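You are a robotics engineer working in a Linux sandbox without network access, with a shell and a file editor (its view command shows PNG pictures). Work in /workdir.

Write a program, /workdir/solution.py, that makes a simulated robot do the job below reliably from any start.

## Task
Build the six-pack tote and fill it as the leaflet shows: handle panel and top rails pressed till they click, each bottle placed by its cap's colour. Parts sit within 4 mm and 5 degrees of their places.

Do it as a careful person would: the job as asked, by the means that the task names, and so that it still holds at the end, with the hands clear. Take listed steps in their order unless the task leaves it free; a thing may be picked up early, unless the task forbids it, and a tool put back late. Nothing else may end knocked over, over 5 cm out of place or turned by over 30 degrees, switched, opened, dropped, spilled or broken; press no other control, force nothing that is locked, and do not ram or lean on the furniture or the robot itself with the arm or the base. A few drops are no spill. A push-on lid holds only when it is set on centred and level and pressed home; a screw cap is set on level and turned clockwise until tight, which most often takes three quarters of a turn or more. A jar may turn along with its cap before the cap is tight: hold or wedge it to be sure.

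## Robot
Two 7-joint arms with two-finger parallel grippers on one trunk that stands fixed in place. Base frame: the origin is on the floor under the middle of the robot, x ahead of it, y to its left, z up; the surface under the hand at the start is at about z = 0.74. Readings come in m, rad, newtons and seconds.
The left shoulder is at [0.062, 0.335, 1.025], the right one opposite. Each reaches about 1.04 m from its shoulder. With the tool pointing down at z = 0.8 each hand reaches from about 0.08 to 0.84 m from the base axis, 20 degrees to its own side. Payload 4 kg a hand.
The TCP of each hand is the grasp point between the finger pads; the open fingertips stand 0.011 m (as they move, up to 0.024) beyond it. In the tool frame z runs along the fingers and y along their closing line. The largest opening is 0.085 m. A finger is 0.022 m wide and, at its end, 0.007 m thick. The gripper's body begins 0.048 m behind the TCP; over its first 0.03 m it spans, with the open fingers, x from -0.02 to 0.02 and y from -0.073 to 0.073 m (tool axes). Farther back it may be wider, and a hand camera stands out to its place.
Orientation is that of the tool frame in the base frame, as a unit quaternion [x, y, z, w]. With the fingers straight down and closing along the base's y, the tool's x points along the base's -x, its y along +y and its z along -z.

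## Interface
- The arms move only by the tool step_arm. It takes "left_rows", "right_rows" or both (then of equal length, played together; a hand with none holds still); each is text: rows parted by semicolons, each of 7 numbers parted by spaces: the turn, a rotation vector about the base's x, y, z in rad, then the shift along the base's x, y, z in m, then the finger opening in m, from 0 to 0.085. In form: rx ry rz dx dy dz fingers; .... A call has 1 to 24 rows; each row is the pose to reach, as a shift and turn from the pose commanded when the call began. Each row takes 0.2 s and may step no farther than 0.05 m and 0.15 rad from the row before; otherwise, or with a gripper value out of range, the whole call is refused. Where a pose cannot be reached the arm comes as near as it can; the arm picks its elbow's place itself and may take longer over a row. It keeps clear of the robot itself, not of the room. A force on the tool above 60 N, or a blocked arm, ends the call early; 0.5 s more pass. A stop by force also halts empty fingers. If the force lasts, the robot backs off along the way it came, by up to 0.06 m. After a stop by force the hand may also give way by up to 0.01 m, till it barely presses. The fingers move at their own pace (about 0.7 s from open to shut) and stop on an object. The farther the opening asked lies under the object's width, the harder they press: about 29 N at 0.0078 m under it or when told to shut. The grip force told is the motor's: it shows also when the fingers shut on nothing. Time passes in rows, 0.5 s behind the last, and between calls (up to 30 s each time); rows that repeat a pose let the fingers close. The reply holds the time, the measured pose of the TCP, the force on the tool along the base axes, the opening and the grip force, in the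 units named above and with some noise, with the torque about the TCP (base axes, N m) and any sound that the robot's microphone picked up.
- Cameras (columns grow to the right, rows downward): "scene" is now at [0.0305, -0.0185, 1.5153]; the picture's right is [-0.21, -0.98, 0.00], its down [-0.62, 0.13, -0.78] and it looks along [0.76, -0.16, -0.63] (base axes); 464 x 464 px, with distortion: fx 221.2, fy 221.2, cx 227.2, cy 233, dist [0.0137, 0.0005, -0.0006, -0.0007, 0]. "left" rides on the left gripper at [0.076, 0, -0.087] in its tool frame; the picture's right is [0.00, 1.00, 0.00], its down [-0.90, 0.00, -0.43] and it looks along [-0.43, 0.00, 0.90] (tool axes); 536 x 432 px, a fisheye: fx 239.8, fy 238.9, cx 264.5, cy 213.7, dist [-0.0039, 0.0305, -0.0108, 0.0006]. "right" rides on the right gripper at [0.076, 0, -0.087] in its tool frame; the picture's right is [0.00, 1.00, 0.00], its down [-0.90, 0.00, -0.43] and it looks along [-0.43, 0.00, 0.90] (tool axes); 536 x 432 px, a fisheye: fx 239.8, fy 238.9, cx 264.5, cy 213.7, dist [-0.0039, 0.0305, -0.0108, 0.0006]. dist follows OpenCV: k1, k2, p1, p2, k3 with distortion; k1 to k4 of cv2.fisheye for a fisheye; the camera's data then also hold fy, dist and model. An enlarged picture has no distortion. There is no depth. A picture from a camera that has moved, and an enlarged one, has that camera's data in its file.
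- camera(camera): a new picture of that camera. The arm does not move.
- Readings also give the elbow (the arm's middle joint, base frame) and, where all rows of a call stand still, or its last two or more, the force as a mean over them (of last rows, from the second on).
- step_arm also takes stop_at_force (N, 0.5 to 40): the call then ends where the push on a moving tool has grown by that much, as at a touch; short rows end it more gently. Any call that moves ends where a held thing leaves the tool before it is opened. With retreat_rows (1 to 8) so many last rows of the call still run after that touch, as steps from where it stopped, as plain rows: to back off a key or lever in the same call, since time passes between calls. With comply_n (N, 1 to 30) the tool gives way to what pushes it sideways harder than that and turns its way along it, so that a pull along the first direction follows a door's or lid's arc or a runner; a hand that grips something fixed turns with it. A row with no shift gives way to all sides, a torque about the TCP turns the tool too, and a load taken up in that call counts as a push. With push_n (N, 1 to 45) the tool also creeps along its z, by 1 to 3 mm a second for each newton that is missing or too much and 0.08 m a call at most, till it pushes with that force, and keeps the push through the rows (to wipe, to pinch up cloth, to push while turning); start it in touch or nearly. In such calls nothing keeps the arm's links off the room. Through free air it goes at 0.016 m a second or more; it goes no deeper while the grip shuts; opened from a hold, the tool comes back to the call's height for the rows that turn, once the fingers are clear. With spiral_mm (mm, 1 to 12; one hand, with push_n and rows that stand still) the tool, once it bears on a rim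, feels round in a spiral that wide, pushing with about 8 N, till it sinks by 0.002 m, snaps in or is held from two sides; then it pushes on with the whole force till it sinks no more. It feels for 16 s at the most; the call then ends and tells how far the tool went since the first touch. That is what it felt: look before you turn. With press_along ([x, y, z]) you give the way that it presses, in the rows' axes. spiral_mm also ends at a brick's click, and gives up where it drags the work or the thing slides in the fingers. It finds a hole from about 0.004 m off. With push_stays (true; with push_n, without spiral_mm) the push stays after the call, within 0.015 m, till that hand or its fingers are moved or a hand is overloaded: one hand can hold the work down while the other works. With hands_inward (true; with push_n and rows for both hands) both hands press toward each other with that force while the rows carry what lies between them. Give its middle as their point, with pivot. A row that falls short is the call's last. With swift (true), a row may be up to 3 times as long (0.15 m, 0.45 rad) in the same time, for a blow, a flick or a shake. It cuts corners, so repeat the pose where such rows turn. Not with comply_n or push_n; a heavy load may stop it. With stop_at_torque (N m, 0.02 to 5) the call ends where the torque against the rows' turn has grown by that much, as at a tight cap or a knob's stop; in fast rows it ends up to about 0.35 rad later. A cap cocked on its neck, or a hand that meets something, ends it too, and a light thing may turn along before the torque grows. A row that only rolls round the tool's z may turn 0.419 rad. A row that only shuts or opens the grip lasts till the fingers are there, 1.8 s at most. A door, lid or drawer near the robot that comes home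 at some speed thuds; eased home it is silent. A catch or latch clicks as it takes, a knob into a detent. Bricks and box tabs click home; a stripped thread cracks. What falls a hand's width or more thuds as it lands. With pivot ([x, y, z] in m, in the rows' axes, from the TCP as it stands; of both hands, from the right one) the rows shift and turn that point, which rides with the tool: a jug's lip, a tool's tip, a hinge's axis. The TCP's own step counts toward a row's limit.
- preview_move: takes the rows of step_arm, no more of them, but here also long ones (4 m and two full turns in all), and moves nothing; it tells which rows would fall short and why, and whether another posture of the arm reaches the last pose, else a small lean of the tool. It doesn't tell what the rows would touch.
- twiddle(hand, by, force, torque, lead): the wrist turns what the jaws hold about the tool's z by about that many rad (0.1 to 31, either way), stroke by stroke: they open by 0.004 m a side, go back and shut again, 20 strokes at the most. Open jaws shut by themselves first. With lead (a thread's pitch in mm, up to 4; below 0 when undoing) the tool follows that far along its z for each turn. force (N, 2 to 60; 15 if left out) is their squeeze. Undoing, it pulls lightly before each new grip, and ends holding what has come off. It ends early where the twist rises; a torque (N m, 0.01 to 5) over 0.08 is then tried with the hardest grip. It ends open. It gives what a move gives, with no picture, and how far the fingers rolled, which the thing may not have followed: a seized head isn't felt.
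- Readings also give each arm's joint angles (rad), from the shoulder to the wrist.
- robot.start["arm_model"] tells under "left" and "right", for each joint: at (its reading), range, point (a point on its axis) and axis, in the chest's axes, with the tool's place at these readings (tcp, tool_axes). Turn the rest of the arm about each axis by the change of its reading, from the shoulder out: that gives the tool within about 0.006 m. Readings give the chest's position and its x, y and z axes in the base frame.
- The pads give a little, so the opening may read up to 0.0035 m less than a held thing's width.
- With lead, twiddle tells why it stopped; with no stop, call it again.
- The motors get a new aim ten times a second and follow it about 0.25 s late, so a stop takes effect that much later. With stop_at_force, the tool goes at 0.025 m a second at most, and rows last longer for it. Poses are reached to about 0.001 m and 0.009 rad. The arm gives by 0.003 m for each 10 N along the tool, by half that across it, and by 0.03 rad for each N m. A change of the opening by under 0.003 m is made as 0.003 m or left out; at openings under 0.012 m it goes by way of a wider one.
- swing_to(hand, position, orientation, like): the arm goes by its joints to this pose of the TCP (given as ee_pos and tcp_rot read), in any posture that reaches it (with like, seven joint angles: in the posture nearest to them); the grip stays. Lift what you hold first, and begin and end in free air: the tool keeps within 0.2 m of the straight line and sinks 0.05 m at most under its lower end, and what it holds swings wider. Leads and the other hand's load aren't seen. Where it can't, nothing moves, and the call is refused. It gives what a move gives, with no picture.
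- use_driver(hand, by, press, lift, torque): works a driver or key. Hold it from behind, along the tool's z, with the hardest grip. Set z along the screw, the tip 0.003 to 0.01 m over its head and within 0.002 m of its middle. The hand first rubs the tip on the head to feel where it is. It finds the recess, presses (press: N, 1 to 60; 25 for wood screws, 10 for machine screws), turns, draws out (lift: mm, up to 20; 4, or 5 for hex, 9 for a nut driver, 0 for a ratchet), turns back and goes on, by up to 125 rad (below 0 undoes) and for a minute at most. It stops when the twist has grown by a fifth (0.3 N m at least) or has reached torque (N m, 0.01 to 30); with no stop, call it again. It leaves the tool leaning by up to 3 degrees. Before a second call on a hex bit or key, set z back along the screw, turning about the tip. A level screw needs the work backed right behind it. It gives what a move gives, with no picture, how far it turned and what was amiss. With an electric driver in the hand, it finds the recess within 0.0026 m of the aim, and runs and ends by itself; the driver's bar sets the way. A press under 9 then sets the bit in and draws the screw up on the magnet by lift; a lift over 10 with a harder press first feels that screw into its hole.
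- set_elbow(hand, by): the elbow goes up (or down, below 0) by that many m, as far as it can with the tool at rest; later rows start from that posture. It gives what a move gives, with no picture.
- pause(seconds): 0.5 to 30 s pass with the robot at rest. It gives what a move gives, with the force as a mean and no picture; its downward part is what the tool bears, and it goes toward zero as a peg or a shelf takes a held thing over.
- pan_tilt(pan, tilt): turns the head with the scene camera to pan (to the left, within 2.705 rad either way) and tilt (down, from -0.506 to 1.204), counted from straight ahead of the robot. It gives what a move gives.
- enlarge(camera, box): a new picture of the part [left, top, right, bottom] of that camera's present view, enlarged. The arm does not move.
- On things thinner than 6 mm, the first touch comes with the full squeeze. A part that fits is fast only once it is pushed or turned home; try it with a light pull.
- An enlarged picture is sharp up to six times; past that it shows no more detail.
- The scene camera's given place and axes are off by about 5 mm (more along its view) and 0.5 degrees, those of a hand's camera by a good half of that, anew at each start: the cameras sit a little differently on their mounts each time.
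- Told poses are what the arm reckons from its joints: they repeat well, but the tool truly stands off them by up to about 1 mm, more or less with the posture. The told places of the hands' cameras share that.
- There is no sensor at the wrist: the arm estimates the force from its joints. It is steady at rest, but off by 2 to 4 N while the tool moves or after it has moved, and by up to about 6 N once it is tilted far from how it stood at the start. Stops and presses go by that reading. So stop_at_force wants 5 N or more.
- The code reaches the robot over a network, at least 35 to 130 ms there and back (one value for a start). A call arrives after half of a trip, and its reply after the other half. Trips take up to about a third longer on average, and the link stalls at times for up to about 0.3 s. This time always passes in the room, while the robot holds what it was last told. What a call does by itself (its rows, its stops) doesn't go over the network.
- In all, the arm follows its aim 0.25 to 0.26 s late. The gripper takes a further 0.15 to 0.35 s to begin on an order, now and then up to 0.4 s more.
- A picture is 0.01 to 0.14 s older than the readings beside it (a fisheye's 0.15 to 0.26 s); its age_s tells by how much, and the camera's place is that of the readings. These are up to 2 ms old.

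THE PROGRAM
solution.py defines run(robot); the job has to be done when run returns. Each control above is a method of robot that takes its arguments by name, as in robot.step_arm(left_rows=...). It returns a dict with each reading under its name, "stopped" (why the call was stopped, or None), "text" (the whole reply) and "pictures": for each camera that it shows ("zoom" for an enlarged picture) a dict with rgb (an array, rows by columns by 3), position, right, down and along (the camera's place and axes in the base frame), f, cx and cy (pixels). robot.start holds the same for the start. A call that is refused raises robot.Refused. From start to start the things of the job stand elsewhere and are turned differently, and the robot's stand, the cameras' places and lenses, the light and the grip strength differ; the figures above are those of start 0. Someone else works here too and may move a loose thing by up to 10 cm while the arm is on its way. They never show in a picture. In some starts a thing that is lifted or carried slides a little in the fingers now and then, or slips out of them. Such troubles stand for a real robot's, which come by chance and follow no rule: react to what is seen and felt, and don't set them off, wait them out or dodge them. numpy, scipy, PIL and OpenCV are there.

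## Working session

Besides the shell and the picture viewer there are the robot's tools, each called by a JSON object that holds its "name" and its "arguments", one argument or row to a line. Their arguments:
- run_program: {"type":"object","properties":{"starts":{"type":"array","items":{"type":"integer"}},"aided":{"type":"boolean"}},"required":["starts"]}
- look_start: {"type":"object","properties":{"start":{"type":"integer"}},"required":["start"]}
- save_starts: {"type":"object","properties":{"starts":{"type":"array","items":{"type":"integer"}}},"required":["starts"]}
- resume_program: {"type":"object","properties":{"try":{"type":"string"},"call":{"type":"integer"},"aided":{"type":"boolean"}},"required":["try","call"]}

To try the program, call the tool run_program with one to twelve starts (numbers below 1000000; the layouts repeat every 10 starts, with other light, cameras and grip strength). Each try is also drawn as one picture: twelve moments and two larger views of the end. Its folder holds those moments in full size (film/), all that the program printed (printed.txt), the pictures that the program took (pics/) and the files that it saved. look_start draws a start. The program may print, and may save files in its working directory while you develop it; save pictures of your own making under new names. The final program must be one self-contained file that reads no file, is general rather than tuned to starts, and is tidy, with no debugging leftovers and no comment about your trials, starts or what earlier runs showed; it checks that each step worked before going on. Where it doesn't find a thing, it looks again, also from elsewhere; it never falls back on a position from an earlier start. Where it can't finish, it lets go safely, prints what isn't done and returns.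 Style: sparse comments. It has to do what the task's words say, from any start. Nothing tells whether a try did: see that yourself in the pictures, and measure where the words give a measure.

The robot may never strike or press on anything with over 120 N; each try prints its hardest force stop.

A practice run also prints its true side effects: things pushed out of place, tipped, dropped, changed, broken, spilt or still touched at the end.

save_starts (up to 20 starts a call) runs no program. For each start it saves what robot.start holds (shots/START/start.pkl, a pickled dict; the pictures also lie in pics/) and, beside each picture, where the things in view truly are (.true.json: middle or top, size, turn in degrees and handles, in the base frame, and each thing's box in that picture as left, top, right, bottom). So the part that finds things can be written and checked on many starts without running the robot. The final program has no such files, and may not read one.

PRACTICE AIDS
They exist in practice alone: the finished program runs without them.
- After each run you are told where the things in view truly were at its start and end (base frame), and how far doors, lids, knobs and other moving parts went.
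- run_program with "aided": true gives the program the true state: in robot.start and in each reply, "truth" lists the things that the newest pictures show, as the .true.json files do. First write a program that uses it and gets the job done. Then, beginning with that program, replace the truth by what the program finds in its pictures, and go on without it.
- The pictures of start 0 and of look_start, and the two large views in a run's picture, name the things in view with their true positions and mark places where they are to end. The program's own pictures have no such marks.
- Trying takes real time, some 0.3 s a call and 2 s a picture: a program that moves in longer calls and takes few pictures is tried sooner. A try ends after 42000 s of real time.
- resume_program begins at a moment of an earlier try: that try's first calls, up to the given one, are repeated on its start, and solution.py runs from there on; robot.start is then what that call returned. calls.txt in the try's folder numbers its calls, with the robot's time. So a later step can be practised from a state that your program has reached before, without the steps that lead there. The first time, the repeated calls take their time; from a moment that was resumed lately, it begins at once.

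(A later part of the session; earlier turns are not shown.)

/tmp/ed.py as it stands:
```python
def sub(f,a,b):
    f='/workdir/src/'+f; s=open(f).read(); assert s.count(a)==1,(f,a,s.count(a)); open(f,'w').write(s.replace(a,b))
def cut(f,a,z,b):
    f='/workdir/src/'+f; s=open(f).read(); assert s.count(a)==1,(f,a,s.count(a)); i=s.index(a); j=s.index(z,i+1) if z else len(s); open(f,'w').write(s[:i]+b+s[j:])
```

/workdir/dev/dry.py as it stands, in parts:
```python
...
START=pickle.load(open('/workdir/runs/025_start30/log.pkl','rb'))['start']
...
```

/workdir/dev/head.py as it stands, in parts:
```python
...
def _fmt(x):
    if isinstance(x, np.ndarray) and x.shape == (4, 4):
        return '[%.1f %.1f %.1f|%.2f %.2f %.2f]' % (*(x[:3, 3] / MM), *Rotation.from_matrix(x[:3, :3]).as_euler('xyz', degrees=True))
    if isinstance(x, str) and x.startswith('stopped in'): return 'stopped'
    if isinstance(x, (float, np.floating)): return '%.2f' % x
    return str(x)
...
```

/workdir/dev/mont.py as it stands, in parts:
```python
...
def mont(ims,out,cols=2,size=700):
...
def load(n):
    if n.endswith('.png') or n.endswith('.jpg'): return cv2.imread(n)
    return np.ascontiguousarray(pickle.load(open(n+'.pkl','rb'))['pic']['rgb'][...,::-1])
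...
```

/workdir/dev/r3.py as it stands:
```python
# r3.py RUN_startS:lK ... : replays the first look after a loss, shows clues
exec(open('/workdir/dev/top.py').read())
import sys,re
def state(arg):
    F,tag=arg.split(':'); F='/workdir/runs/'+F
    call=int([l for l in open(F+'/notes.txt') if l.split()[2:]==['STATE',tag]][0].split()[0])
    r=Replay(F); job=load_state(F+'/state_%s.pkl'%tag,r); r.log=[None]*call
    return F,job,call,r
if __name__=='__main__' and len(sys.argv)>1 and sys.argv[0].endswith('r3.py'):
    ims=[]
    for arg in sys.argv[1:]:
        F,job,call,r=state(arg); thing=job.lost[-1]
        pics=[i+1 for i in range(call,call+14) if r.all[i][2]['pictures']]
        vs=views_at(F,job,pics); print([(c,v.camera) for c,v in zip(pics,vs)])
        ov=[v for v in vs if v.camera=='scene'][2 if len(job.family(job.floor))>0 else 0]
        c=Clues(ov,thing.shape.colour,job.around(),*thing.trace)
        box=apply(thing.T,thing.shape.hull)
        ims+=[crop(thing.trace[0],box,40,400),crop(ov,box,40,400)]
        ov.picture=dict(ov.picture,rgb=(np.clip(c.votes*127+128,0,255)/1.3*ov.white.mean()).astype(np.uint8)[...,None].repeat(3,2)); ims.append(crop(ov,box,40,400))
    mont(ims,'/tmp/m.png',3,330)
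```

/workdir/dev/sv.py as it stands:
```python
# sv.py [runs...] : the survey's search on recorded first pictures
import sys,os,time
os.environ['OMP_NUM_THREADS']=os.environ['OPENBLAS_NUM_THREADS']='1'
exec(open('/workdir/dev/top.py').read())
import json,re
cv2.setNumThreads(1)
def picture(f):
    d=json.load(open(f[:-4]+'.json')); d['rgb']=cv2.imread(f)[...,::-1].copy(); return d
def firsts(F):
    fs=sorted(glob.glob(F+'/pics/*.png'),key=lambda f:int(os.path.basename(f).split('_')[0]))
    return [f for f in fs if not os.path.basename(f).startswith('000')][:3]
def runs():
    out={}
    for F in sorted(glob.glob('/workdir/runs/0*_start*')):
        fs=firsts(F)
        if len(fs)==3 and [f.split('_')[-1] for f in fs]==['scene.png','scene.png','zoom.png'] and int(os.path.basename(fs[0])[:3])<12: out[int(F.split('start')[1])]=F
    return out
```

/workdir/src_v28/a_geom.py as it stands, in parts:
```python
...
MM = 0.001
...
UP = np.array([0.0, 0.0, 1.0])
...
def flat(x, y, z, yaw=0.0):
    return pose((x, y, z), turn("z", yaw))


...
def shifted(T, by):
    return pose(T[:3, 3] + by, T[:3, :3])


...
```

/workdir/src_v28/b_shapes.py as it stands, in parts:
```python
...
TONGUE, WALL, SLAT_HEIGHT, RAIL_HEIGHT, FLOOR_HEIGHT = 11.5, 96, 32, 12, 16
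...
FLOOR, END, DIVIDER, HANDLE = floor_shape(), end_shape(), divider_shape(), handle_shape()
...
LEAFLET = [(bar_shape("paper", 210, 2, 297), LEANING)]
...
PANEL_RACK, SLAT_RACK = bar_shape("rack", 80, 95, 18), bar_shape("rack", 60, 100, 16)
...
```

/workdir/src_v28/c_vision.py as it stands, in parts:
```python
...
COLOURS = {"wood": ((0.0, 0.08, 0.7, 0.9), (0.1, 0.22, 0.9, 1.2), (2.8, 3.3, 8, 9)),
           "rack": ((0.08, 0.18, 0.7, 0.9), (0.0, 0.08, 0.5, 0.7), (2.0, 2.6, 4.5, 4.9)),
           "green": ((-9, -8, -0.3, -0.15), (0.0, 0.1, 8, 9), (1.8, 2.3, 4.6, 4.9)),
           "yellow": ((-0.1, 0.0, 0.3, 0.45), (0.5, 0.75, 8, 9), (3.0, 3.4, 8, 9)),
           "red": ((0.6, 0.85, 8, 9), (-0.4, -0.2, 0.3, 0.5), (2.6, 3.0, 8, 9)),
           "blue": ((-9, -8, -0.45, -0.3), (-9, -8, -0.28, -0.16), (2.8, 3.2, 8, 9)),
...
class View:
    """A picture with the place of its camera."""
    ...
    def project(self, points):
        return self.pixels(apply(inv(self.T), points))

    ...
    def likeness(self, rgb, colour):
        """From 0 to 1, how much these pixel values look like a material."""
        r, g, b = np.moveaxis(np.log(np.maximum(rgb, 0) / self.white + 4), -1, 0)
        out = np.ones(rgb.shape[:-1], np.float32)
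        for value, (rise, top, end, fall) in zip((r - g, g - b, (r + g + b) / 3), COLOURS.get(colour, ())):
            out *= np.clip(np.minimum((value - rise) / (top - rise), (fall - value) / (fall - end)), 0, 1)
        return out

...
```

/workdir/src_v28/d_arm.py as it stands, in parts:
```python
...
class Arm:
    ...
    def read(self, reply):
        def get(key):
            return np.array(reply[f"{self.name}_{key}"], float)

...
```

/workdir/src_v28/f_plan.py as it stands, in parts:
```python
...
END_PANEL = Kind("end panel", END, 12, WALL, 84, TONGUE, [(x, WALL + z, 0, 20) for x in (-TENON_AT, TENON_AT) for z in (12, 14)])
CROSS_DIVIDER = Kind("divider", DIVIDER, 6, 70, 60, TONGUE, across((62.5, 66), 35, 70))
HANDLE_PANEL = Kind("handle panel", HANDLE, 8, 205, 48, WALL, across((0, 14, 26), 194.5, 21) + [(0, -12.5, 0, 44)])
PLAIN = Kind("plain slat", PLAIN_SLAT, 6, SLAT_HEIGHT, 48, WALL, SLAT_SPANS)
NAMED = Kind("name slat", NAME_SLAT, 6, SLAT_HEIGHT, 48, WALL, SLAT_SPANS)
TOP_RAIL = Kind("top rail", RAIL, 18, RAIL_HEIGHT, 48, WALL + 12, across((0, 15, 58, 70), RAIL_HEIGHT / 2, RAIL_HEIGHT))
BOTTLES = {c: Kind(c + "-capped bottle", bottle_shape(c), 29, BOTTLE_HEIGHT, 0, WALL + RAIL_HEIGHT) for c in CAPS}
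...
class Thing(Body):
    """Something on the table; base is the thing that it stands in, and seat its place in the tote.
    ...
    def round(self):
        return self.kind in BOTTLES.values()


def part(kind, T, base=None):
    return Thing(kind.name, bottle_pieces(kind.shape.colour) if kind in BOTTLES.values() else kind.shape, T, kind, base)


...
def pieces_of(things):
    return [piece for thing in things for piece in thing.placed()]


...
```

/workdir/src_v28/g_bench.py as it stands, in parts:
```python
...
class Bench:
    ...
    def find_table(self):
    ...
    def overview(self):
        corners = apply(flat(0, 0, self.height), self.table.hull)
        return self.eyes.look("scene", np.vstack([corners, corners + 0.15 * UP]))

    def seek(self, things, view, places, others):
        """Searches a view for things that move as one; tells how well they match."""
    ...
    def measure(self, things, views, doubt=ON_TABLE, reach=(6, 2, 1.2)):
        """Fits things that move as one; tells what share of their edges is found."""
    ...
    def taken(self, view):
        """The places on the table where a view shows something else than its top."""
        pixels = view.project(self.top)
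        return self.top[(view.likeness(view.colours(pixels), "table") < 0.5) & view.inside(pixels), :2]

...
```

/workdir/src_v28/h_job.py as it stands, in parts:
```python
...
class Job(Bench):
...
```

```bash
cd /workdir; cat /tmp/ed.py; ls shots/8/pics; python3 -c "
import json; d=json.load(open('shots/8/pics/000_scene.true.json')); print(str(d)[:1500])"; tail -8 /tmp/dry33.txt; cat src/c_x_fallen.py
```

```text
def sub(f,a,b):
    f='/workdir/src/'+f; s=open(f).read(); assert s.count(a)==1,(f,a,s.count(a)); open(f,'w').write(s.replace(a,b))
def cut(f,a,z,b):
    f='/workdir/src/'+f; s=open(f).read(); assert s.count(a)==1,(f,a,s.count(a)); i=s.index(a); j=s.index(z,i+1) if z else len(s); open(f,'w').write(s[:i]+b+s[j:])
000_left.json
000_left.png
000_left.true.json
000_right.json
000_right.png
000_right.true.json
000_scene.json
000_scene.png
000_scene.true.json
{'time_s': 0.0, 'things': [{'name': 'tote floor', 'centre': [0.732, -0.17, 0.748], 'size': [0.248, 0.168, 0.016], 'yaw': -89.0, 'tilt': 0, 'foot_top_z': [0.74, 0.756], 'box': [215, 224, 262, 251]}, {'name': 'end panel', 'centre': [0.675, 0.103, 0.806], 'size': [0.012, 0.164, 0.118], 'yaw': -102.0, 'tilt': 0, 'foot_top_z': [0.746, 0.865], 'box': [184, 226, 195, 260]}, {'name': 'cross divider', 'centre': [0.659, 0.028, 0.787], 'size': [0.135, 0.006, 0.082], 'yaw': -12.0, 'tilt': 0, 'foot_top_z': [0.746, 0.828], 'box': [201, 231, 207, 259]}, {'name': 'end panel', 'centre': [0.683, 0.14, 0.806], 'size': [0.012, 0.164, 0.118], 'yaw': -102.0, 'tilt': 0, 'foot_top_z': [0.746, 0.865], 'box': [175, 225, 188, 260]}, {'name': 'cross divider', 'centre': [0.667, 0.066, 0.787], 'size': [0.135, 0.006, 0.082], 'yaw': -12.0, 'tilt': 0, 'foot_top_z': [0.746, 0.828], 'box': [193, 231, 201, 258]}, {'name': 'plain slat', 'centre':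 [0.655, -0.351, 0.762], 'size': [0.215, 0.006, 0.032], 'yaw': -5.0, 'tilt': 0, 'foot_top_z': [0.746, 0.778], 'box': [266, 227, 277, 258]}, {'name': 'plain slat', 'centre': [0.652, -0.385, 0.762], 'size': [0.215, 0.006, 0.032], 'yaw': -5.0, 'tilt': 0, 'foot_top_z': [0.746, 0.778], 'box': [272, 227, 283, 258]}, {'name': 'name slat', 'centre': [0.649, -0.419, 0.762], 'size': [0.215, 0.006, 0.032], 'yaw': -5.0, 'tilt': 0, 'foot_top_z': [0.746, 0.778], 'box': [277, 226, 289, 257]}, {'name': 'name slat', 'centre': [0.646, -0.453, 0.762], 'size': [0.215, 0.006, 0.032], 'yaw': 
46 ok 19 109s maxcost 1.4 []
47 ok 19 142s maxcost 1.4 []
48 ok 19 137s maxcost 1.7 []
49 FAIL RuntimeError('gave up: no red-capped bottle can be brought to its place') 16 117s maxcost 1.5 ['AGAIN no red-capped bottle can be brought to its place']
50 ok 19 115s maxcost 2.2 []
51 ok 19 91s maxcost 1.6 []
52 ok 19 98s maxcost 1.4 []
53 ok 19 93s maxcost 2.1 []
# ---------------------------------------------------------------- finding a part that has fallen

def sample(image, pixels, outside):
    return cv2.remap(image, pixels.astype(np.float32), None, cv2.INTER_NEAREST, borderValue=outside)


class Relief:
    """A map of the height of whatever stands on the table."""
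    CORNER, CELL, SIZE = np.array([0.3, -1.0]), 0.003, (340, 600)

    def __init__(self, pieces, level):
        cells = np.dstack(np.meshgrid(*map(np.arange, self.SIZE))).reshape(-1, 2)
        sky = np.array([0.7, 0, 1000])
        share = cast(sky, np.c_[self.CORNER + self.CELL * cells, np.full(len(cells), level)], pieces)[0]
        self.level = level
        self.heights = (sky[2] + np.minimum(share, 1) * (level - sky[2])).reshape(self.SIZE[::-1]).astype(np.float32)

    def rise(self, points):
        """How far each set of points has to go up to rest on the relief."""
        return (sample(self.heights, (points[..., :2] - self.CORNER) / self.CELL, self.level) - points[..., 2]).max(1)


class Clues:
    """How much each pixel of an enlarged view speaks for or against a part of some colour."""

    def __init__(self, view, colour, known, earlier=None, vacated=()):
        self.view, self.eye = view, view.T[:3, 3]
        rays = view.rays(np.dstack(np.meshgrid(*map(np.arange, view.size)))[::2, ::2])
        pieces = known + view.blockers
        depth, which = (a.reshape(rays.shape[:2]) for a in cast(self.eye, self.eye + rays.reshape(-1, 3), pieces))
        same = np.array([shape.colour not in ("table", "green" if colour == "wood" else "wood") for shape, _ in pieces] + [True])

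        def grown(mask, by):
            return cv2.resize(cv2.dilate(mask.astype(np.uint8), np.ones((by, by))), view.size.tolist()) > 0

        like = 2 * view.likeness(view.image, colour) - 1
        self.votes = np.where(grown(same[which], 3), np.minimum(like, 0), like)
        if earlier:
            low, high = (shrink(earlier.image, np.ones((2, 2))) for shrink in (cv2.erode, cv2.dilate))
            change = np.maximum(low - view.image, view.image - high).max(2) / view.white.mean()
            self.votes = np.where(grown(view.cover(vacated), 11), self.votes, np.minimum(like, np.interp(change, (3, 12), (-0.4, 1))))
        self.votes[view.cover(view.blockers)] = 0
        self.depth = cv2.resize(np.minimum(depth, 9).astype(np.float32), view.size.tolist(), interpolation=cv2.INTER_NEAREST)
        self.range = np.median(depth[depth < 9]) if (depth < 9).any() else 1
        sure = cv2.GaussianBlur(self.votes, (0, 0), 1.5)[::2, ::2] > 0.3
        self.spots = self.eye + rays[sure] * np.minimum(depth, 1.2 * self.range)[sure, None]

    def rate(self, points, normals, blur):
        """The area of clues that each set of surface points covers."""
        votes = cv2.GaussianBlur(self.votes.astype(np.float32), (0, 0), blur * self.view.f[0] / self.range)
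        out = points - self.eye.astype(np.float32)
        distance = np.linalg.norm(out, axis=2)
        pixels = self.view.pixels(out @ self.view.T[:3, :3].astype(np.float32))
        facing = np.maximum(-(normals * out).sum(2), 0) * (distance < sample(self.depth, pixels, 0) + 0.008)
        return (sample(votes, pixels, 0) * facing / distance ** 3).sum(1) * self.range ** 2


def coverage(shape, clues, poses):
    poses = np.array(poses)
    points, normals = (v @ poses[:, :3, :3].transpose(0, 2, 1) for v in shape.skin)
    return sum(c.rate(points + poses[:, None, :3, 3], normals, 2 * MM) for c in clues)


def landings(shape, T, relief):
    """Poses of a part that has dropped straight down from T and leans more or less to one side."""
    poses = [tilted(T, (0, 0, shape.hull[:, 2].min()), lean, "x") for lean in (0, -10, 10, -22, 22, -35, 35)]
    return [shifted(T, relief.rise(apply(T, shape.skin[0] * (0.95, 0, 1))[None])[0] * UP) for T in poses]


def rummage(shape, clues, relief, rng, likely, count=6):
    """Some poses, the best first, in which a part rests on the relief and covers the clues."""
    spots, middle = np.vstack([c.spots for c in clues]), shape.ball[0]
    skin = [v.astype(np.float32) for v in (shape.skin[0] - middle, shape.skin[1])]
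    if not len(spots):
        return []

    def rate(R, places, blur):
        points, normals = (v @ R.as_matrix().transpose(0, 2, 1).astype(np.float32) for v in skin)
        places = places * (1, 1, 0)
        places[:, 2] = relief.rise(points * (0.96, 0.96, 1) + places[:, None])
        return sum(c.rate(points + places[:, None].astype(np.float32), normals, blur) for c in clues), places

    def jolt(n, yaw, tilt):
        tilts = rng.normal(size=(n, 3)) * (1, 1, 0) * tilt * (rng.random((n, 1)) < 0.5)
        return Rotation.from_rotvec(tilts * DEG) * Rotation.from_rotvec(rng.normal(size=(n, 1)) * yaw * DEG * UP)

    n = 6000
    sides = np.array([turn("x", 90), turn("x", -90)] * 4 + [turn(*way) for way in (("x", 0), ("x", 180), ("y", 90), ("y", -90))])
    seeds = np.array(likely)[rng.integers(len(likely), size=n // 2)]
    R = Rotation.concatenate([jolt(3 * n, 360, 25) * Rotation.from_matrix(sides[rng.integers(len(sides), size=3 * n)]),
                              jolt(len(seeds), 12, 8) * Rotation.from_matrix(seeds[:, :3, :3])])
    places = np.vstack([spots[rng.integers(len(spots), size=3 * n)], seeds[:, :3] @ np.r_[middle, 1]])
    places += 0.02 * rng.normal(size=places.shape)
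    scores = rate(R, places, 0.01)[0]
    for keep, step in ((600, 14), (400, 10), (200, 8), (200, 6), (120, 4), (80, 3), (60, 2), (60, 1.5), (40, 1)):
        parents, children = np.repeat(np.argsort(-scores)[:keep], n // keep), n // keep
        moves = np.arange(len(parents))[:, None] % children > 0
        R = jolt(len(parents), step * moves, step * moves) * R[parents]
        scores, places = rate(R, places[parents] + step * MM * moves * rng.normal(size=(len(parents), 3)), (1 + step / 2) * MM)
        best = scores.reshape(keep, -1).argmax(1) + np.arange(keep) * children
        R, places, scores = R[best], places[best], scores[best]
    found = []
    for i in np.argsort(-scores):
        T = pose(places[i], R[i].as_matrix()) @ pose(-middle)
        if all(np.linalg.norm(apply(T @ flip, shape.hull) - apply(other, shape.hull), axis=1).max() > 0.015
               for other in found for flip in sum(shape.flips, [])):
            found.append(T)
    return found[:count]
```

```bash
cd /workdir; pkill -f dev/dry.py; python3 - <<'E'
exec(open('/tmp/ed.py').read())
sub('c_vision.py','''        """From 0 to 1, how much these pixel values look like a material."""''','''        """From 0 to 1, how much these pixel values look like a material; where red is at its limit, it may be redder."""''')
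cut('c_vision.py','''        for value, (rise, top, end, fall) in zip((r - g''','''        return out

    def cover''','''        beyond = np.clip((rgb[..., 0] - 242) / 50, 0, 0.2), 0, 0
        for value, more, (rise, top, end, fall) in zip((r - g, g - b, (r + g + b) / 3), beyond, COLOURS.get(colour, ())):
            out *= np.clip(np.minimum((value + more - rise) / (top - rise), (fall - value) / (fall - end)), 0, 1)
''')
E
cat > /tmp/s3.py <<'E'
exec(open('/workdir/dev/sv.py').read())
R=runs(); START=pickle.load(open('/workdir/runs/025_start30/log.pkl','rb'))['start']
class Fake:
    class Refused(Exception): pass
    start=START
def truth(s):
    th=json.load(open('/workdir/shots/%d/pics/000_scene.true.json'%(s%10)))['things']
    return {n:np.mean([t['centre'] for t in th if n in t['name']],0) for n in ('floor','slat','end panel') if any(n in t['name'] for t in th)}
def trial(s,gain,order):
    pics=[picture(f) for f in firsts(R[s])]
    for p in pics: p['rgb']=np.clip(p['rgb']*gain,0,255).astype(np.uint8)
    job=Job(Fake()); seq=iter(pics[1:])
    job.eyes.look=lambda *a,**k: View(next(seq),'scene',job.eyes.mount['scene'],job.eyes.white['scene'],[])
    job.find_table(); view=job.overview()
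    def rack(name, shape, kinds, pitch, foot):
        base = Thing(name, shape, level)
        return [base] + [part(kind, level @ flat(0, (i - (len(kinds) - 1) / 2) * pitch, foot, 0), base) for i, kind in enumerate(kinds)]
    level=flat(*job.top.mean(0))
    groups=[[Thing("floor", FLOOR, shifted(level, FLOOR_HEIGHT * MM * UP))],[Thing("leaflet", LEAFLET, level)],
      rack("panel rack", PANEL_RACK, [CROSS_DIVIDER] * 2 + [END_PANEL] * 2 + [HANDLE_PANEL], 0.038, 0.018),
      rack("slat rack", SLAT_RACK, [PLAIN] * 2 + [NAMED] * 2 + [PLAIN] * 2, 0.034, 0.006)]
    groups += [[part(kind, level)] for kind in 2 * list(BOTTLES.values()) + 2 * [TOP_RAIL]]
    sc={}; 
    for i in order+list(range(4,12)):
        sc[i]=job.seek(groups[i],view,job.taken(view),pieces_of(job.things)); job.things+=groups[i]
    sup={i:job.measure(groups[i],[view],reach=(12,4,1.5)) for i in range(12)}
    t=truth(s); err=[np.linalg.norm((t['floor']-groups[0][0].T[:3,3])[:2]),np.linalg.norm((t['end panel']-np.mean([x.T[:3,3] for x in groups[2][3:5]],0))[:2]),np.linalg.norm((t['slat']-groups[3][0].T[:3,3])[:2])]
    print(s,'g%.1f'%gain,'w%.2f'%job.eyes.white['scene'].mean(),'err',np.round(np.array(err)/MM).astype(int),'col',' '.join('%2d'%(100*sc[i]) for i in range(12)),'| edge',' '.join('%2d'%(99*sup[i]) for i in range(12)),flush=True)
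if __name__=='__main__':
    gain,order=float(sys.argv[1]),eval(sys.argv[2])
    for s in eval(sys.argv[3]): trial(s,gain,order)
E
SRC=/workdir/src_v28 python3 /tmp/s3.py 1 [0,1,2,3] [118]; SRC=/workdir/src_v28 python3 /tmp/s3.py 1 [2,3,0,1] [118]; (python3 /tmp/s3.py 1 [0,1,2,3] 'sorted(R)[::2]' > /tmp/o1.txt &) ; time timeout 550 python3 /tmp/s3.py 1 [0,1,2,3] 'sorted(R)[1::2]' > /tmp/o2.txt; sleep 5; cat /tmp/o1.txt /tmp/o2.txt | sort -k3
```

```text
Traceback (most recent call last):
  File "/tmp/s3.py", line 31, in <module>
    for s in eval(sys.argv[3]): trial(s,gain,order)
                                ~~~~~^^^^^^^^^^^^^^
  File "/tmp/s3.py", line 26, in trial
    sup={i:job.measure(groups[i],[view],reach=(12,4,1.5)) for i in range(12)}
           ~~~~~~~~~~~^^^^^^^^^^^^^^^^^^^^^^^^^^^^^^^^^^^
  File "/workdir/src_v28/g_bench.py", line 129, in measure
    body = fitted(things[0].T, CAMERA_DOUBT)
  File "/workdir/src_v28/g_bench.py", line 127, in fitted
    return fit(views, [body], self.around(*things), reach, view_doubt if len(views) > 1 else None)[0]
           ~~~^^^^^^^^^^^^^^^^^^^^^^^^^^^^^^^^^^^^^^^^^^^^^^^^^^^^^^^^^^^^^^^^^^^^^^^^^^^^^^^^^^^^
  File "<string>", line 31, in fit
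AttributeError: 'NoneType' object has no attribute 'log'
Traceback (most recent call last):
  File "/tmp/s3.py", line 31, in <module>
    for s in eval(sys.argv[3]): trial(s,gain,order)
                                ~~~~~^^^^^^^^^^^^^^
  File "/tmp/s3.py", line 26, in trial
    sup={i:job.measure(groups[i],[view],reach=(12,4,1.5)) for i in range(12)}
           ~~~~~~~~~~~^^^^^^^^^^^^^^^^^^^^^^^^^^^^^^^^^^^
  File "/workdir/src_v28/g_bench.py", line 129, in measure
    body = fitted(things[0].T, CAMERA_DOUBT)
  File "/workdir/src_v28/g_bench.py", line 127, in fitted
    return fit(views, [body], self.around(*things), reach, view_doubt if len(views) > 1 else None)[0]
           ~~~^^^^^^^^^^^^^^^^^^^^^^^^^^^^^^^^^^^^^^^^^^^^^^^^^^^^^^^^^^^^^^^^^^^^^^^^^^^^^^^^^^^^
  File "<string>", line 31, in fit
AttributeError: 'NoneType' object has no attribute 'log'
Traceback (most recent call last):
  File "/tmp/s3.py", line 31, in <module>
    for s in eval(sys.argv[3]): trial(s,gain,order)
                                ~~~~~^^^^^^^^^^^^^^
  File "/tmp/s3.py", line 26, in trial
    sup={i:job.measure(groups[i],[view],reach=(12,4,1.5)) for i in range(12)}
           ~~~~~~~~~~~^^^^^^^^^^^^^^^^^^^^^^^^^^^^^^^^^^^
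  File "/workdir/src/g_bench.py", line 129, in measure
    body = fitted(things[0].T, CAMERA_DOUBT)
  File "/workdir/src/g_bench.py", line 127, in fitted
    return fit(views, [body], self.around(*things), reach, view_doubt if len(views) > 1 else None)[0]
           ~~~^^^^^^^^^^^^^^^^^^^^^^^^^^^^^^^^^^^^^^^^^^^^^^^^^^^^^^^^^^^^^^^^^^^^^^^^^^^^^^^^^^^^
  File "<string>", line 31, in fit
AttributeError: 'NoneType' object has no attribute 'log'
Traceback (most recent call last):
  File "/tmp/s3.py", line 31, in <module>
    for s in eval(sys.argv[3]): trial(s,gain,order)
                                ~~~~~^^^^^^^^^^^^^^
  File "/tmp/s3.py", line 26, in trial
    sup={i:job.measure(groups[i],[view],reach=(12,4,1.5)) for i in range(12)}
           ~~~~~~~~~~~^^^^^^^^^^^^^^^^^^^^^^^^^^^^^^^^^^^
  File "/workdir/src/g_bench.py", line 129, in measure
    body = fitted(things[0].T, CAMERA_DOUBT)
  File "/workdir/src/g_bench.py", line 127, in fitted
    return fit(views, [body], self.around(*things), reach, view_doubt if len(views) > 1 else None)[0]
           ~~~^^^^^^^^^^^^^^^^^^^^^^^^^^^^^^^^^^^^^^^^^^^^^^^^^^^^^^^^^^^^^^^^^^^^^^^^^^^^^^^^^^^^
  File "<string>", line 31, in fit
AttributeError: 'NoneType' object has no attribute 'log'

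real	0m8.320s
user	0m7.993s
sys	0m0.215s
```

```bash
cd /workdir; sed -i 's/^cv2.setNumThreads(1)$/cv2.setNumThreads(1); fit=_fit\ndef note(*a): pass/' dev/sv.py; SRC=/workdir/src_v28 python3 /tmp/s3.py 1 [0,1,2,3] [118]; SRC=/workdir/src_v28 python3 /tmp/s3.py 1 [2,3,0,1] [118]; (python3 /tmp/s3.py 1 [0,1,2,3] 'sorted(R)[::2]' > /tmp/o1.txt &) ; time timeout 520 python3 /tmp/s3.py 1 [0,1,2,3] 'sorted(R)[1::2]' > /tmp/o2.txt; sleep 5; cat /tmp/o1.txt /tmp/o2.txt | sort -k3
```

```text
118 g1.0 w1.50 err [247   7  12] col 71 58 36 72 73 71 61 71 67 53 83 80 | edge 56 43 78 83 94 91 92 90 85 86 93 91
118 g1.0 w1.50 err [ 9  7 12] col 68 58 81 72 73 71 61 71 67 53 83 80 | edge 94 43 78 83 94 91 92 90 85 86 93 91
100 g1.0 w0.80 err [ 8  6 13] col 90 64 84 73 75 69 67 65 60 64 84 81 | edge 99 71 88 80 80 85 78 93 86 85 91 93
12 g1.0 w0.80 err [4 8 3] col 93 65 87 71 75 68 61 67 56 45 87 82 | edge 99 81 87 86 89 80 82 88 88 87 91 98
11 g1.0 w0.81 err [ 9  6 10] col 95 64 84 75 77 73 61 70 70 55 80 77 | edge 99 83 90 87 91 92 92 91 95 79 91 96
61 g1.0 w0.84 err [16  9 19] col 90 65 86 71 76 72 62 67 63 52 86 83 | edge 99 74 83 88 89 89 88 88 94 80 94 99
108 g1.0 w0.86 err [4 4 5] col 94 65 88 74 75 70 64 71 64 52 83 75 | edge 99 74 84 82 82 85 90 82 84 74 96 90
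82 g1.0 w0.87 err [5 7 3] col 96 66 85 72 69 66 62 61 49 46 80 69 | edge 99 79 84 87 88 83 82 83 83 84 91 90
109 g1.0 w0.88 err [ 9 11  9] col 92 63 87 75 74 73 63 71 69 47 84 78 | edge 99 51 90 84 87 82 87 88 88 93 91 92
4 g1.0 w0.89 err [10  4 14] col 96 64 84 72 71 72 62 65 39 53 82 74 | edge 99 95 90 83 87 86 91 84 85 81 91 89
63 g1.0 w0.89 err [6 6 6] col 94 66 88 71 77 60 49 73 60 45 82 74 | edge 99 85 85 84 86 84 78 79 79 83 91 84
2 g1.0 w0.89 err [6 6 6] col 96 62 84 70 72 63 57 60 52 43 87 79 | edge 99 91 83 88 90 83 85 85 88 84 89 91
84 g1.0 w0.90 err [6 6 6] col 95 63 86 75 74 72 63 66 43 59 84 76 | edge 99 85 88 82 90 89 92 91 89 84 94 97
110 g1.0 w0.90 err [9 8 9] col 95 62 84 72 68 66 61 64 57 61 81 78 | edge 99 83 84 78 81 86 80 89 83 83 93 94
107 g1.0 w0.91 err [ 6  3 10] col 96 62 82 72 74 70 62 69 64 54 82 74 | edge 99 89 88 82 95 89 91 90 89 80 88 96
75 g1.0 w0.91 err [10 13  7] col 94 63 85 74 77 75 64 74 64 59 82 79 | edge 99 81 90 89 95 93 87 94 89 83 89 99
113 g1.0 w0.91 err [11 11 11] col 94 62 85 74 77 65 55 73 60 49 84 78 | edge 99 47 88 82 92 85 81 84 80 85 94 99
52 g1.0 w0.91 err [4 4 4] col 95 64 85 70 74 64 56 62 51 42 85 78 | edge 99 85 82 86 89 82 81 83 85 83 92 99
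60 g1.0 w0.92 err [14  9 19] col 92 64 83 75 70 68 63 62 54 62 84 83 | edge 99 67 88 83 87 93 85 93 88 88 91 91
15 g1.0 w0.92 err [14 15 12] col 95 64 85 72 69 67 56 68 52 52 81 71 | edge 99 82 86 83 87 87 81 82 85 79 96 87
24 g1.0 w0.92 err [17 15 19] col 94 61 84 74 73 68 59 65 36 56 84 74 | edge 99 85 85 79 81 84 88 80 83 80 94 90
104 g1.0 w0.92 err [2 1 2] col 94 59 83 73 73 73 60 66 44 51 84 81 | edge 99 85 88 82 92 89 92 89 87 85 91 97
32 g1.0 w0.92 err [2 5 1] col 96 65 84 73 71 67 57 66 50 48 80 72 | edge 99 93 84 88 91 82 86 85 82 86 92 95
106 g1.0 w0.93 err [12 11 14] col 94 60 84 75 70 74 56 62 73 52 85 74 | edge 99 86 84 83 89 93 81 91 92 87 91 94
54 g1.0 w0.93 err [12 12 12] col 94 62 84 71 69 66 57 67 37 51 84 72 | edge 99 93 86 79 79 82 89 86 80 78 96 90
34 g1.0 w0.93 err [17 13 18] col 96 64 83 72 73 69 57 62 39 49 81 69 | edge 99 95 85 82 77 77 91 84 78 79 90 88
39 g1.0 w0.93 err [6 5 7] col 94 63 87 78 81 71 58 69 68 49 82 75 | edge 99 85 86 82 95 88 90 87 89 88 91 94
3 g1.0 w0.93 err [7 8 7] col 96 66 87 73 75 61 50 73 60 48 83 76 | edge 99 99 89 86 90 82 80 89 85 86 88 92
103 g1.0 w0.94 err [13 14 14] col 95 58 87 72 74 66 56 74 62 48 77 69 | edge 99 87 91 86 91 83 80 84 83 87 89 88
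5 g1.0 w0.94 err [14 14 14] col 95 66 81 72 72 70 56 70 53 54 79 68 | edge 99 80 80 86 88 91 79 80 80 75 93 88
74 g1.0 w0.94 err [17 15 16] col 89 61 83 75 76 76 67 71 43 54 85 77 | edge 88 74 85 85 90 87 89 89 91 78 93 98
42 g1.0 w0.94 err [3 2 5] col 96 64 85 74 73 65 60 62 53 45 82 74 | edge 99 89 84 87 88 82 86 87 84 87 92 98
105 g1.0 w0.94 err [4 4 7] col 95 64 85 72 73 69 56 70 57 49 84 75 | edge 99 81 87 84 90 90 80 84 89 80 91 87
77 g1.0 w0.94 err [5 4 8] col 96 57 80 72 75 71 67 71 67 59 81 76 | edge 99 86 89 82 94 86 87 90 93 86 91 95
73 g1.0 w0.95 err [7 7 8] col 94 59 87 72 79 68 48 76 60 44 86 81 | edge 99 54 90 86 89 85 84 93 88 84 95 92
102 g1.0 w0.96 err [ 8  6 11] col 96 65 83 67 71 63 55 57 48 40 82 74 | edge 99 91 82 75 87 81 80 81 78 83 95 77
64 g1.0 w0.96 err [10 11 10] col 96 62 84 73 71 73 60 66 42 54 81 72 | edge 99 83 88 82 87 86 91 84 85 78 96 89
44 g1.0 w0.96 err [2 4 3] col 94 64 86 73 73 71 61 65 41 53 84 73 | edge 99 75 89 82 83 83 90 82 84 82 96 89
0 g1.0 w0.96 err [5 6 5] col 94 60 83 76 70 70 65 64 60 64 81 81 | edge 99 80 90 84 90 92 86 95 93 86 88 89
57 g1.0 w0.97 err [ 9  7 10] col 96 59 80 69 72 68 56 69 64 52 82 73 | edge 99 74 86 73 87 84 85 84 88 79 94 87
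51 g1.0 w0.97 err [ 9  8 11] col 95 67 85 74 73 67 56 62 56 50 81 67 | edge 99 99 86 88 83 91 86 82 84 70 94 87
88 g1.0 w0.97 err [10 10  9] col 95 66 85 77 78 71 64 72 68 52 80 76 | edge 99 91 87 87 90 88 92 88 85 79 89 94
48 g1.0 w0.97 err [12 12 12] col 95 63 87 78 71 73 64 71 67 56 78 74 | edge 99 81 89 86 89 86 91 91 84 85 91 72
119 g1.0 w0.97 err [8 9 6] col 95 62 86 75 72 71 58 68 62 45 87 77 | edge 99 95 88 81 91 87 87 90 94 92 91 99
1 g1.0 w0.98 err [16 13 17] col 94 65 81 75 80 68 58 63 62 52 79 72 | edge 99 76 87 85 95 91 89 90 89 71 91 83
55 g1.0 w0.99 err [13 10 15] col 96 62 85 74 74 73 61 70 65 53 80 74 | edge 99 97 88 88 92 94 87 93 91 83 92 97
38 g1.0 w0.99 err [27 21 29] col 96 62 85 73 73 68 59 66 62 49 76 68 | edge 99 93 83 81 80 84 85 82 82 71 90 88
37 g1.0 w0.99 err [5 5 4] col 96 62 82 74 79 73 65 73 69 58 81 74 | edge 99 84 91 82 94 90 90 92 91 84 91 92
71 g1.0 w0.99 err [6 5 5] col 94 65 82 75 77 68 58 63 57 52 79 70 | edge 99 74 88 87 88 90 89 86 90 74 91 90
114 g1.0 w1.00 err [11  8 12] col 96 62 84 72 74 73 65 68 40 55 80 71 | edge 99 95 88 82 88 87 93 87 83 86 95 89
27 g1.0 w1.00 err [15 11 18] col 96 50 76 67 78 71 69 69 62 55 76 69 | edge 99 36 85 76 89 88 83 89 87 84 94 80
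115 g1.0 w1.01 err [ 8 10  5] col 92 64 83 77 77 74 62 73 62 53 83 77 | edge 99 34 87 84 94 94 87 90 91 82 91 98
35 g1.0 w1.01 err [16 13 18] col 93 63 84 76 73 70 61 73 61 52 83 77 | edge 99 71 87 84 91 91 85 89 89 84 91 92
85 g1.0 w1.01 err [5 4 7] col 96 65 84 73 70 66 53 68 51 46 78 67 | edge 99 91 83 86 85 88 83 80 84 76 92 87
9 g1.0 w1.02 err [10 12  7] col 96 64 84 77 74 70 60 68 65 48 80 72 | edge 99 94 88 81 89 86 89 87 91 91 91 97
43 g1.0 w1.02 err [3 4 2] col 95 65 87 75 78 67 59 74 62 51 75 66 | edge 99 77 92 86 95 86 86 86 91 89 93 92
17 g1.0 w1.03 err [ 8  8 10] col 95 64 79 70 74 66 62 70 58 48 80 71 | edge 99 83 84 72 86 82 82 78 86 79 94 90
50 g1.0 w1.03 err [10  8 12] col 95 61 82 77 67 65 64 62 56 62 80 77 | edge 99 89 89 81 89 90 86 93 90 87 89 86
69 g1.0 w1.04 err [ 9  6 11] col 94 60 86 76 75 68 57 65 64 42 84 75 | edge 99 44 87 81 83 81 89 80 87 84 91 91
8 g1.0 w1.04 err [ 9 10  7] col 96 64 87 79 73 70 65 72 68 53 77 72 | edge 99 85 87 87 88 87 90 92 90 83 91 94
33 g1.0 w1.04 err [6 5 6] col 95 66 87 74 74 60 53 71 59 45 81 73 | edge 99 81 87 84 92 85 82 82 85 87 95 92
46 g1.0 w1.06 err [4 5 4] col 96 60 81 77 71 72 53 65 71 51 84 77 | edge 99 84 87 84 89 92 84 90 90 86 88 99
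67 g1.0 w1.06 err [8 8 7] col 96 58 83 74 77 72 60 70 65 57 83 75 | edge 99 73 88 82 94 85 90 92 91 82 94 94
79 g1.0 w1.07 err [ 8  4 10] col 95 63 84 76 76 67 51 65 58 38 80 71 | edge 97 87 83 80 88 82 85 77 86 80 93 90
31 g1.0 w1.07 err [ 9 11  7] col 95 64 83 75 79 72 62 64 63 57 78 68 | edge 99 77 88 89 95 93 93 91 92 81 91 86
36 g1.0 w1.07 err [15 15 15] col 93 60 85 73 70 70 53 57 68 51 84 76 | edge 99 79 85 83 88 89 84 79 88 78 94 87
53 g1.0 w1.07 err [8 7 7] col 95 64 89 74 76 65 54 75 63 50 82 78 | edge 99 80 90 84 91 85 84 89 91 87 90 92
83 g1.0 w1.08 err [4 3 5] col 95 62 87 73 76 64 51 74 61 47 79 72 | edge 99 43 91 84 89 85 81 88 86 85 90 92
7 g1.0 w1.09 err [5 4 7] col 96 59 81 72 79 74 63 73 69 57 82 80 | edge 99 86 91 86 91 87 92 90 91 86 91 98
40 g1.0 w1.09 err [6 4 8] col 96 62 81 72 65 64 62 61 55 57 79 75 | edge 99 83 85 80 83 90 82 93 86 85 91 87
117 g1.0 w1.11 err [10 10  9] col 95 61 82 72 75 70 58 72 66 56 87 78 | edge 99 72 87 80 94 89 86 89 89 84 90 88
49 g1.0 w1.11 err [20 20 21] col 95 62 84 75 76 69 54 66 63 44 78 67 | edge 99 67 84 80 88 81 86 83 88 83 91 82
6 g1.0 w1.12 err [ 8 10  6] col 95 61 81 75 72 75 54 63 71 54 86 78 | edge 99 93 84 83 90 92 82 87 86 84 88 90
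65 g1.0 w1.12 err [10  9 10] col 94 65 85 75 74 69 61 72 58 49 83 76 | edge 99 75 85 81 95 90 82 85 85 79 93 89
116 g1.0 w1.13 err [7 4 9] col 92 61 83 73 71 74 56 65 72 52 83 75 | edge 99 83 87 86 90 93 81 86 91 86 91 92
111 g1.0 w1.14 err [12 10 11] col 95 60 81 73 74 67 56 64 60 50 81 76 | edge 99 52 87 86 91 89 90 90 91 81 87 86
112 g1.0 w1.14 err [6 3 8] col 96 65 81 70 72 63 55 60 50 40 79 69 | edge 99 98 84 86 91 83 82 81 82 87 95 90
101 g1.0 w1.15 err [13 14 13] col 95 66 79 73 78 63 52 60 58 47 76 65 | edge 99 72 79 87 90 85 85 79 88 72 93 87
62 g1.0 w1.17 err [4 2 9] col 94 63 83 72 73 68 58 62 54 45 83 76 | edge 99 79 86 83 91 82 83 89 86 84 94 97
30 g1.0 w1.18 err [ 9  7 12] col 94 64 81 75 69 66 62 66 54 59 82 77 | edge 99 75 88 83 88 92 87 95 86 87 92 93
86 g1.0 w1.18 err [17 17 17] col 93 61 83 72 71 71 55 66 68 52 87 83 | edge 99 73 85 83 90 91 83 87 90 85 90 90
47 g1.0 w1.20 err [4 3 4] col 96 59 78 69 78 68 57 73 64 52 82 75 | edge 99 75 90 85 93 89 92 90 91 84 92 95
41 g1.0 w1.26 err [7 7 8] col 95 66 78 74 75 63 54 61 53 51 74 61 | edge 99 85 85 88 90 88 89 84 86 73 91 74
56 g1.0 w1.27 err [13  8 17] col 90 61 82 76 74 72 54 65 74 51 88 82 | edge 99 80 85 81 93 93 86 88 89 83 88 94
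16 g1.0 w1.27 err [7 8 5] col 95 51 75 73 71 70 57 61 66 53 76 62 | edge 99 52 83 83 91 90 84 87 89 87 91 83
45 g1.0 w1.32 err [8 9 6] col 95 64 80 73 73 67 56 70 53 53 72 60 | edge 99 83 83 83 92 87 85 84 88 78 92 74
118 g1.0 w1.50 err [ 9  7 12] col 93 60 82 72 73 71 61 71 67 53 83 80 | edge 97 56 81 83 94 91 92 90 85 86 93 91
real	5m19.921s
user	5m14.439s
sys	0m2.829s
```

```bash
cd /workdir; cat /tmp/p.py; python3 /tmp/p.py 030_start118 left 30 112 | cut -c1-200; cat > /tmp/s1.py <<'E'
exec(open('/workdir/dev/r3.py').read())
for e in range(1,8):
    F,job,call,r=state('030_start118:e%d'%e)
    print(e,call,job.height, job.top.mean(0), job.eyes.white['scene'], [(t.name,_fmt(t.T)) for t in job.things if not t.base and not t.kind])
E
python3 /tmp/s1.py
```

```text
import sys,pickle,numpy as np
from scipy.spatial.transform import Rotation as R
np.set_printoptions(precision=3,suppress=True,linewidth=200)
L=pickle.load(open('/workdir/runs/%s/log.pkl'%sys.argv[1],'rb'))['log']; h=sys.argv[2]
for i in range(int(sys.argv[3]),int(sys.argv[4])):
    n,kw,r=L[i-1]
    if h+'_ee_pos' in r and n!='camera' and n!='enlarge': print(i,n,r['t'],np.array(r[h+'_ee_pos']),R.from_quat(r[h+'_tcp_rot']).as_euler('xyz',degrees=True).round(0),r[h+'_gripper_width'],len(kw.get(h+'_rows','').split(';')))
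30 step_arm 85.1 [0.47 0.77 1.12] [-180.  -18.   42.] 0.0852 1
31 set_elbow 86.3 [0.47 0.77 1.12] [-180.  -18.   42.] 0.0852 1
32 step_arm 89.8 [0.42  0.299 1.15 ] [-180.  -18.   42.] 0.0852 14
33 swing_to 94.0 [0.47  0.771 1.12 ] [-180.  -18.   42.] 0.0852 1
34 step_arm 98.2 [0.47 0.77 1.12] [-180.  -18.   42.] 0.0852 1
35 swing_to 103.1 [0.47 0.77 1.12] [-180.  -18.   42.] 0.0852 1
37 pan_tilt 104.3 [0.47 0.77 1.12] [-180.  -18.   42.] 0.0852 1
41 step_arm 117.0 [0.328 0.515 0.946] [-180.  -36.   14.] 0.0852 14
42 step_arm 120.3 [0.419 0.3   1.15 ] [-180.  -36.   14.] 0.0852 14
43 swing_to 124.2 [0.47 0.77 1.12] [180. -18.  42.] 0.0852 1
44 step_arm 128.3 [0.47 0.77 1.12] [180. -18.  42.] 0.0852 1
45 swing_to 133.2 [0.47 0.77 1.12] [180. -18.  42.] 0.0852 1
47 pan_tilt 134.4 [0.47 0.77 1.12] [180. -18.  42.] 0.0852 1
51 step_arm 145.7 [0.68  0.238 1.14 ] [-180.  -45.    0.] 0.0852 16
53 step_arm 150.2 [ 0.68  -0.063  1.139] [-180.  -45.  -30.] 0.0852 9
55 step_arm 156.4 [0.571 0.371 1.129] [180. -31.   8.] 0.0852 12
56 step_arm 160.0 [0.47  0.769 1.12 ] [-180.  -18.   42.] 0.0852 11
57 step_arm 162.6 [0.47  0.769 1.12 ] [-180.  -18.   42.] 0.0852 1
60 step_arm 167.4 [0.47  0.769 1.12 ] [-180.  -18.   42.] 0.0852 1
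62 step_arm 173.5 [0.47  0.769 1.12 ] [-180.  -18.   42.] 0.0852 1
63 step_arm 177.6 [0.42 0.3  1.15] [-180.  -18.   42.] 0.0852 14
64 swing_to 181.9 [0.47  0.771 1.12 ] [180. -18.  42.] 0.0852 1
65 step_arm 185.3 [0.47  0.771 1.12 ] [180. -18.  42.] 0.0852 1
66 swing_to 189.4 [0.47  0.771 1.12 ] [180. -18.  42.] 0.0852 1
68 pan_tilt 190.6 [0.47  0.771 1.12 ] [180. -18.  42.] 0.0852 1
72 step_arm 203.2 [0.33  0.516 0.945] [-180.  -36.   14.] 0.0852 14
73 step_arm 206.7 [0.419 0.3   1.15 ] [-180.  -36.   14.] 0.0852 14
74 swing_to 211.3 [0.47  0.769 1.12 ] [180. -18.  42.] 0.0852 1
75 step_arm 214.8 [0.47 0.77 1.12] [180. -18.  42.] 0.0852 1
76 swing_to 218.9 [0.47 0.77 1.12] [180. -18.  42.] 0.0852 1
78 pan_tilt 220.2 [0.47 0.77 1.12] [180. -18.  42.] 0.0852 1
82 swing_to 233.6 [0.622 0.082 1.08 ] [180. -45.  -0.] 0.0852 1
83 step_arm 235.6 [0.622 0.081 0.855] [180. -45.  -0.] 0.0852 7
85 step_arm 238.6 [0.565 0.118 0.943] [-180.  -35.  -47.] 0.0852 9
86 set_elbow 243.2 [0.564 0.118 0.943] [180. -35. -48.] 0.0852 1
87 step_arm 245.6 [0.667 0.153 1.03 ] [-180.  -25.  -95.] 0.0852 9
88 step_arm 246.3 [0.667 0.154 1.03 ] [-180.  -25.  -95.] 0.0852 1
90 step_arm 249.7 [0.649 0.091 1.013] [-180.  -10.  -20.] 0.0852 13
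92 step_arm 254.2 [0.469 0.769 1.12 ] [-180.  -18.   42.] 0.0852 19
93 step_arm 257.9 [0.47 0.77 1.12] [-180.  -18.   42.] 0.0852 1
94 step_arm 261.7 [0.47 0.77 1.12] [-180.  -18.   42.] 0.0852 1
96 step_arm 266.7 [0.47 0.77 1.12] [-180.  -18.   42.] 0.0852 1
97 set_elbow 270.4 [0.47 0.77 1.12] [-180.  -18.   42.] 0.0852 1
99 step_arm 273.7 [0.47 0.77 1.12] [-180.  -18.   42.] 0.0852 1
101 step_arm 277.6 [0.47 0.77 1.12] [-180.  -18.   42.] 0.0852 1
102 step_arm 281.1 [0.47 0.77 1.12] [-180.  -18.   42.] 0.0852 1
103 set_elbow 282.8 [0.47 0.77 1.12] [-180.  -18.   42.] 0.0852 1
104 step_arm 287.0 [0.421 0.301 1.15 ] [-180.  -18.   42.] 0.0852 14
105 swing_to 291.9 [0.47  0.769 1.12 ] [180. -18.  42.] 0.0852 1
106 step_arm 295.4 [0.47  0.769 1.12 ] [180. -18.  42.] 0.0852 1
107 swing_to 299.5 [0.471 0.769 1.12 ] [180. -18.  42.] 0.0852 1
109 pan_tilt 300.8 [0.471 0.769 1.12 ] [180. -18.  42.] 0.0852 1
1 31 0.74 [ 0.86 -0.16  0.74] [1.51 1.38 1.39] [('floor', '[718.0 79.0 756.0|0.00 0.00 78.60]'), ('leaflet', '[949.0 -117.0 740.0|0.00 0.00 2.85]'), ('panel rack', '[686.0 98.0 740.0|0.00 0.00 -10.20]'), ('slat rack', '[654.0 -446.0 740.0|0.00 0.00 -4.65]')]
2 41 0.74 [ 0.76 -0.16  0.74] [1.34 1.22 1.23] [('floor', '[353.0 385.0 756.0|0.00 0.00 -88.50]'), ('leaflet', '[946.0 -119.0 740.0|0.00 0.00 4.20]'), ('panel rack', '[678.0 96.0 740.0|0.00 0.00 -12.00]'), ('slat rack', '[654.0 -446.0 740.0|0.00 0.00 -4.65]')]
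3 62 0.74 [ 0.86 -0.16  0.74] [1.58 1.45 1.46] [('floor', '[720.0 82.0 756.0|0.00 0.00 -98.55]'), ('leaflet', '[946.0 -125.0 740.0|0.00 0.00 2.70]'), ('panel rack', '[667.0 -424.0 740.0|0.00 0.00 -24.15]')]
4 72 0.74 [ 0.76 -0.16  0.74] [1.33 1.21 1.22] [('floor', '[356.0 386.0 756.0|0.00 0.00 -88.50]'), ('leaflet', '[945.0 -121.0 740.0|0.00 0.00 4.05]'), ('panel rack', '[681.0 96.0 740.0|0.00 0.00 -11.40]'), ('slat rack', '[652.0 -446.0 740.0|0.00 0.00 -5.55]')]
5 103 0.74 [ 0.86 -0.16  0.74] [1.51 1.39 1.4 ] [('floor', '[721.0 82.0 756.0|0.00 0.00 82.05]'), ('leaflet', '[947.0 -118.0 740.0|0.00 0.00 2.85]'), ('panel rack', '[789.0 199.0 740.0|0.00 0.00 136.20]'), ('slat rack', '[655.0 -446.0 740.0|0.00 0.00 -4.65]')]
6 112 0.74 [ 0.76 -0.16  0.74] [1.52 1.37 1.37] [('floor', '[399.0 -230.0 756.0|0.00 0.00 1.35]'), ('leaflet', '[945.0 -126.0 740.0|0.00 0.00 3.75]'), ('panel rack', '[680.0 97.0 740.0|0.00 0.00 -12.45]'), ('slat rack', '[655.0 -448.0 740.0|0.00 0.00 174.30]')]
7 143 0.74 [ 0.86 -0.16  0.74] [1.52 1.39 1.4 ] [('floor', '[720.0 80.0 756.0|0.00 0.00 80.70]'), ('leaflet', '[947.0 -117.0 740.0|0.00 0.00 5.40]'), ('panel rack', '[655.0 -450.0 740.0|0.00 0.00 -26.55]'), ('slat rack', '[1283.0 198.0 740.0|0.00 0.00 -180.00]')]
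```

```bash
cd /workdir; cat > /tmp/s4.py <<'E'
exec(open('/workdir/dev/sv.py').read())
P='/workdir/runs/030_start118/pics/'
fs=sorted(glob.glob(P+'*_scene.png'))[:7]; ims=[]
START=pickle.load(open('/workdir/runs/025_start30/log.pkl','rb'))['start']
class Fake:
    class Refused(Exception): pass
    start=START
job=Job(Fake())
for f in fs[1:]:
    V_=[]
    job.eyes.look=lambda *a,**k: (V_.append(View(picture(f),'scene',job.eyes.mount['scene'],job.eyes.white['scene'],[])),V_[-1])[1]
    job.find_table(); v=V_[0]; print(f[-14:],v.white,job.rim.ravel())
    im=v.picture['rgb'][...,::-1].copy(); l=v.likeness(v.image,'table')>.5; im[l]=im[l]//2+np.array([127,0,127],np.uint8)
    cv2.polylines(im,[v.project(np.c_[job.rim,[.74]*4]).astype(np.int32)],True,(0,255,0)); ims.append(im)
mont(ims,'/tmp/m.png',3,464)
E
python3 /tmp/s4.py
```

```text
/007_scene.png [1.55 1.41 1.43] [ 0.31 -0.78  1.22 -0.78  1.22  0.46  0.31  0.46]
/009_scene.png [1.58 1.45 1.46] [ 0.5  -0.78  1.22 -0.78  1.22  0.46  0.5   0.46]
/048_scene.png [1.58 1.45 1.46] [ 0.5  -0.78  1.22 -0.78  1.22  0.46  0.5   0.46]
/050_scene.png [1.59 1.45 1.46] [ 0.31 -0.78  1.22 -0.78  1.22  0.46  0.31  0.46]
/061_scene.png [1.59 1.45 1.46] [ 0.31 -0.78  1.22 -0.78  1.22  0.46  0.31  0.46]
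/063_scene.png [1.58 1.45 1.46] [ 0.5  -0.78  1.22 -0.78  1.22  0.46  0.5   0.46]
```

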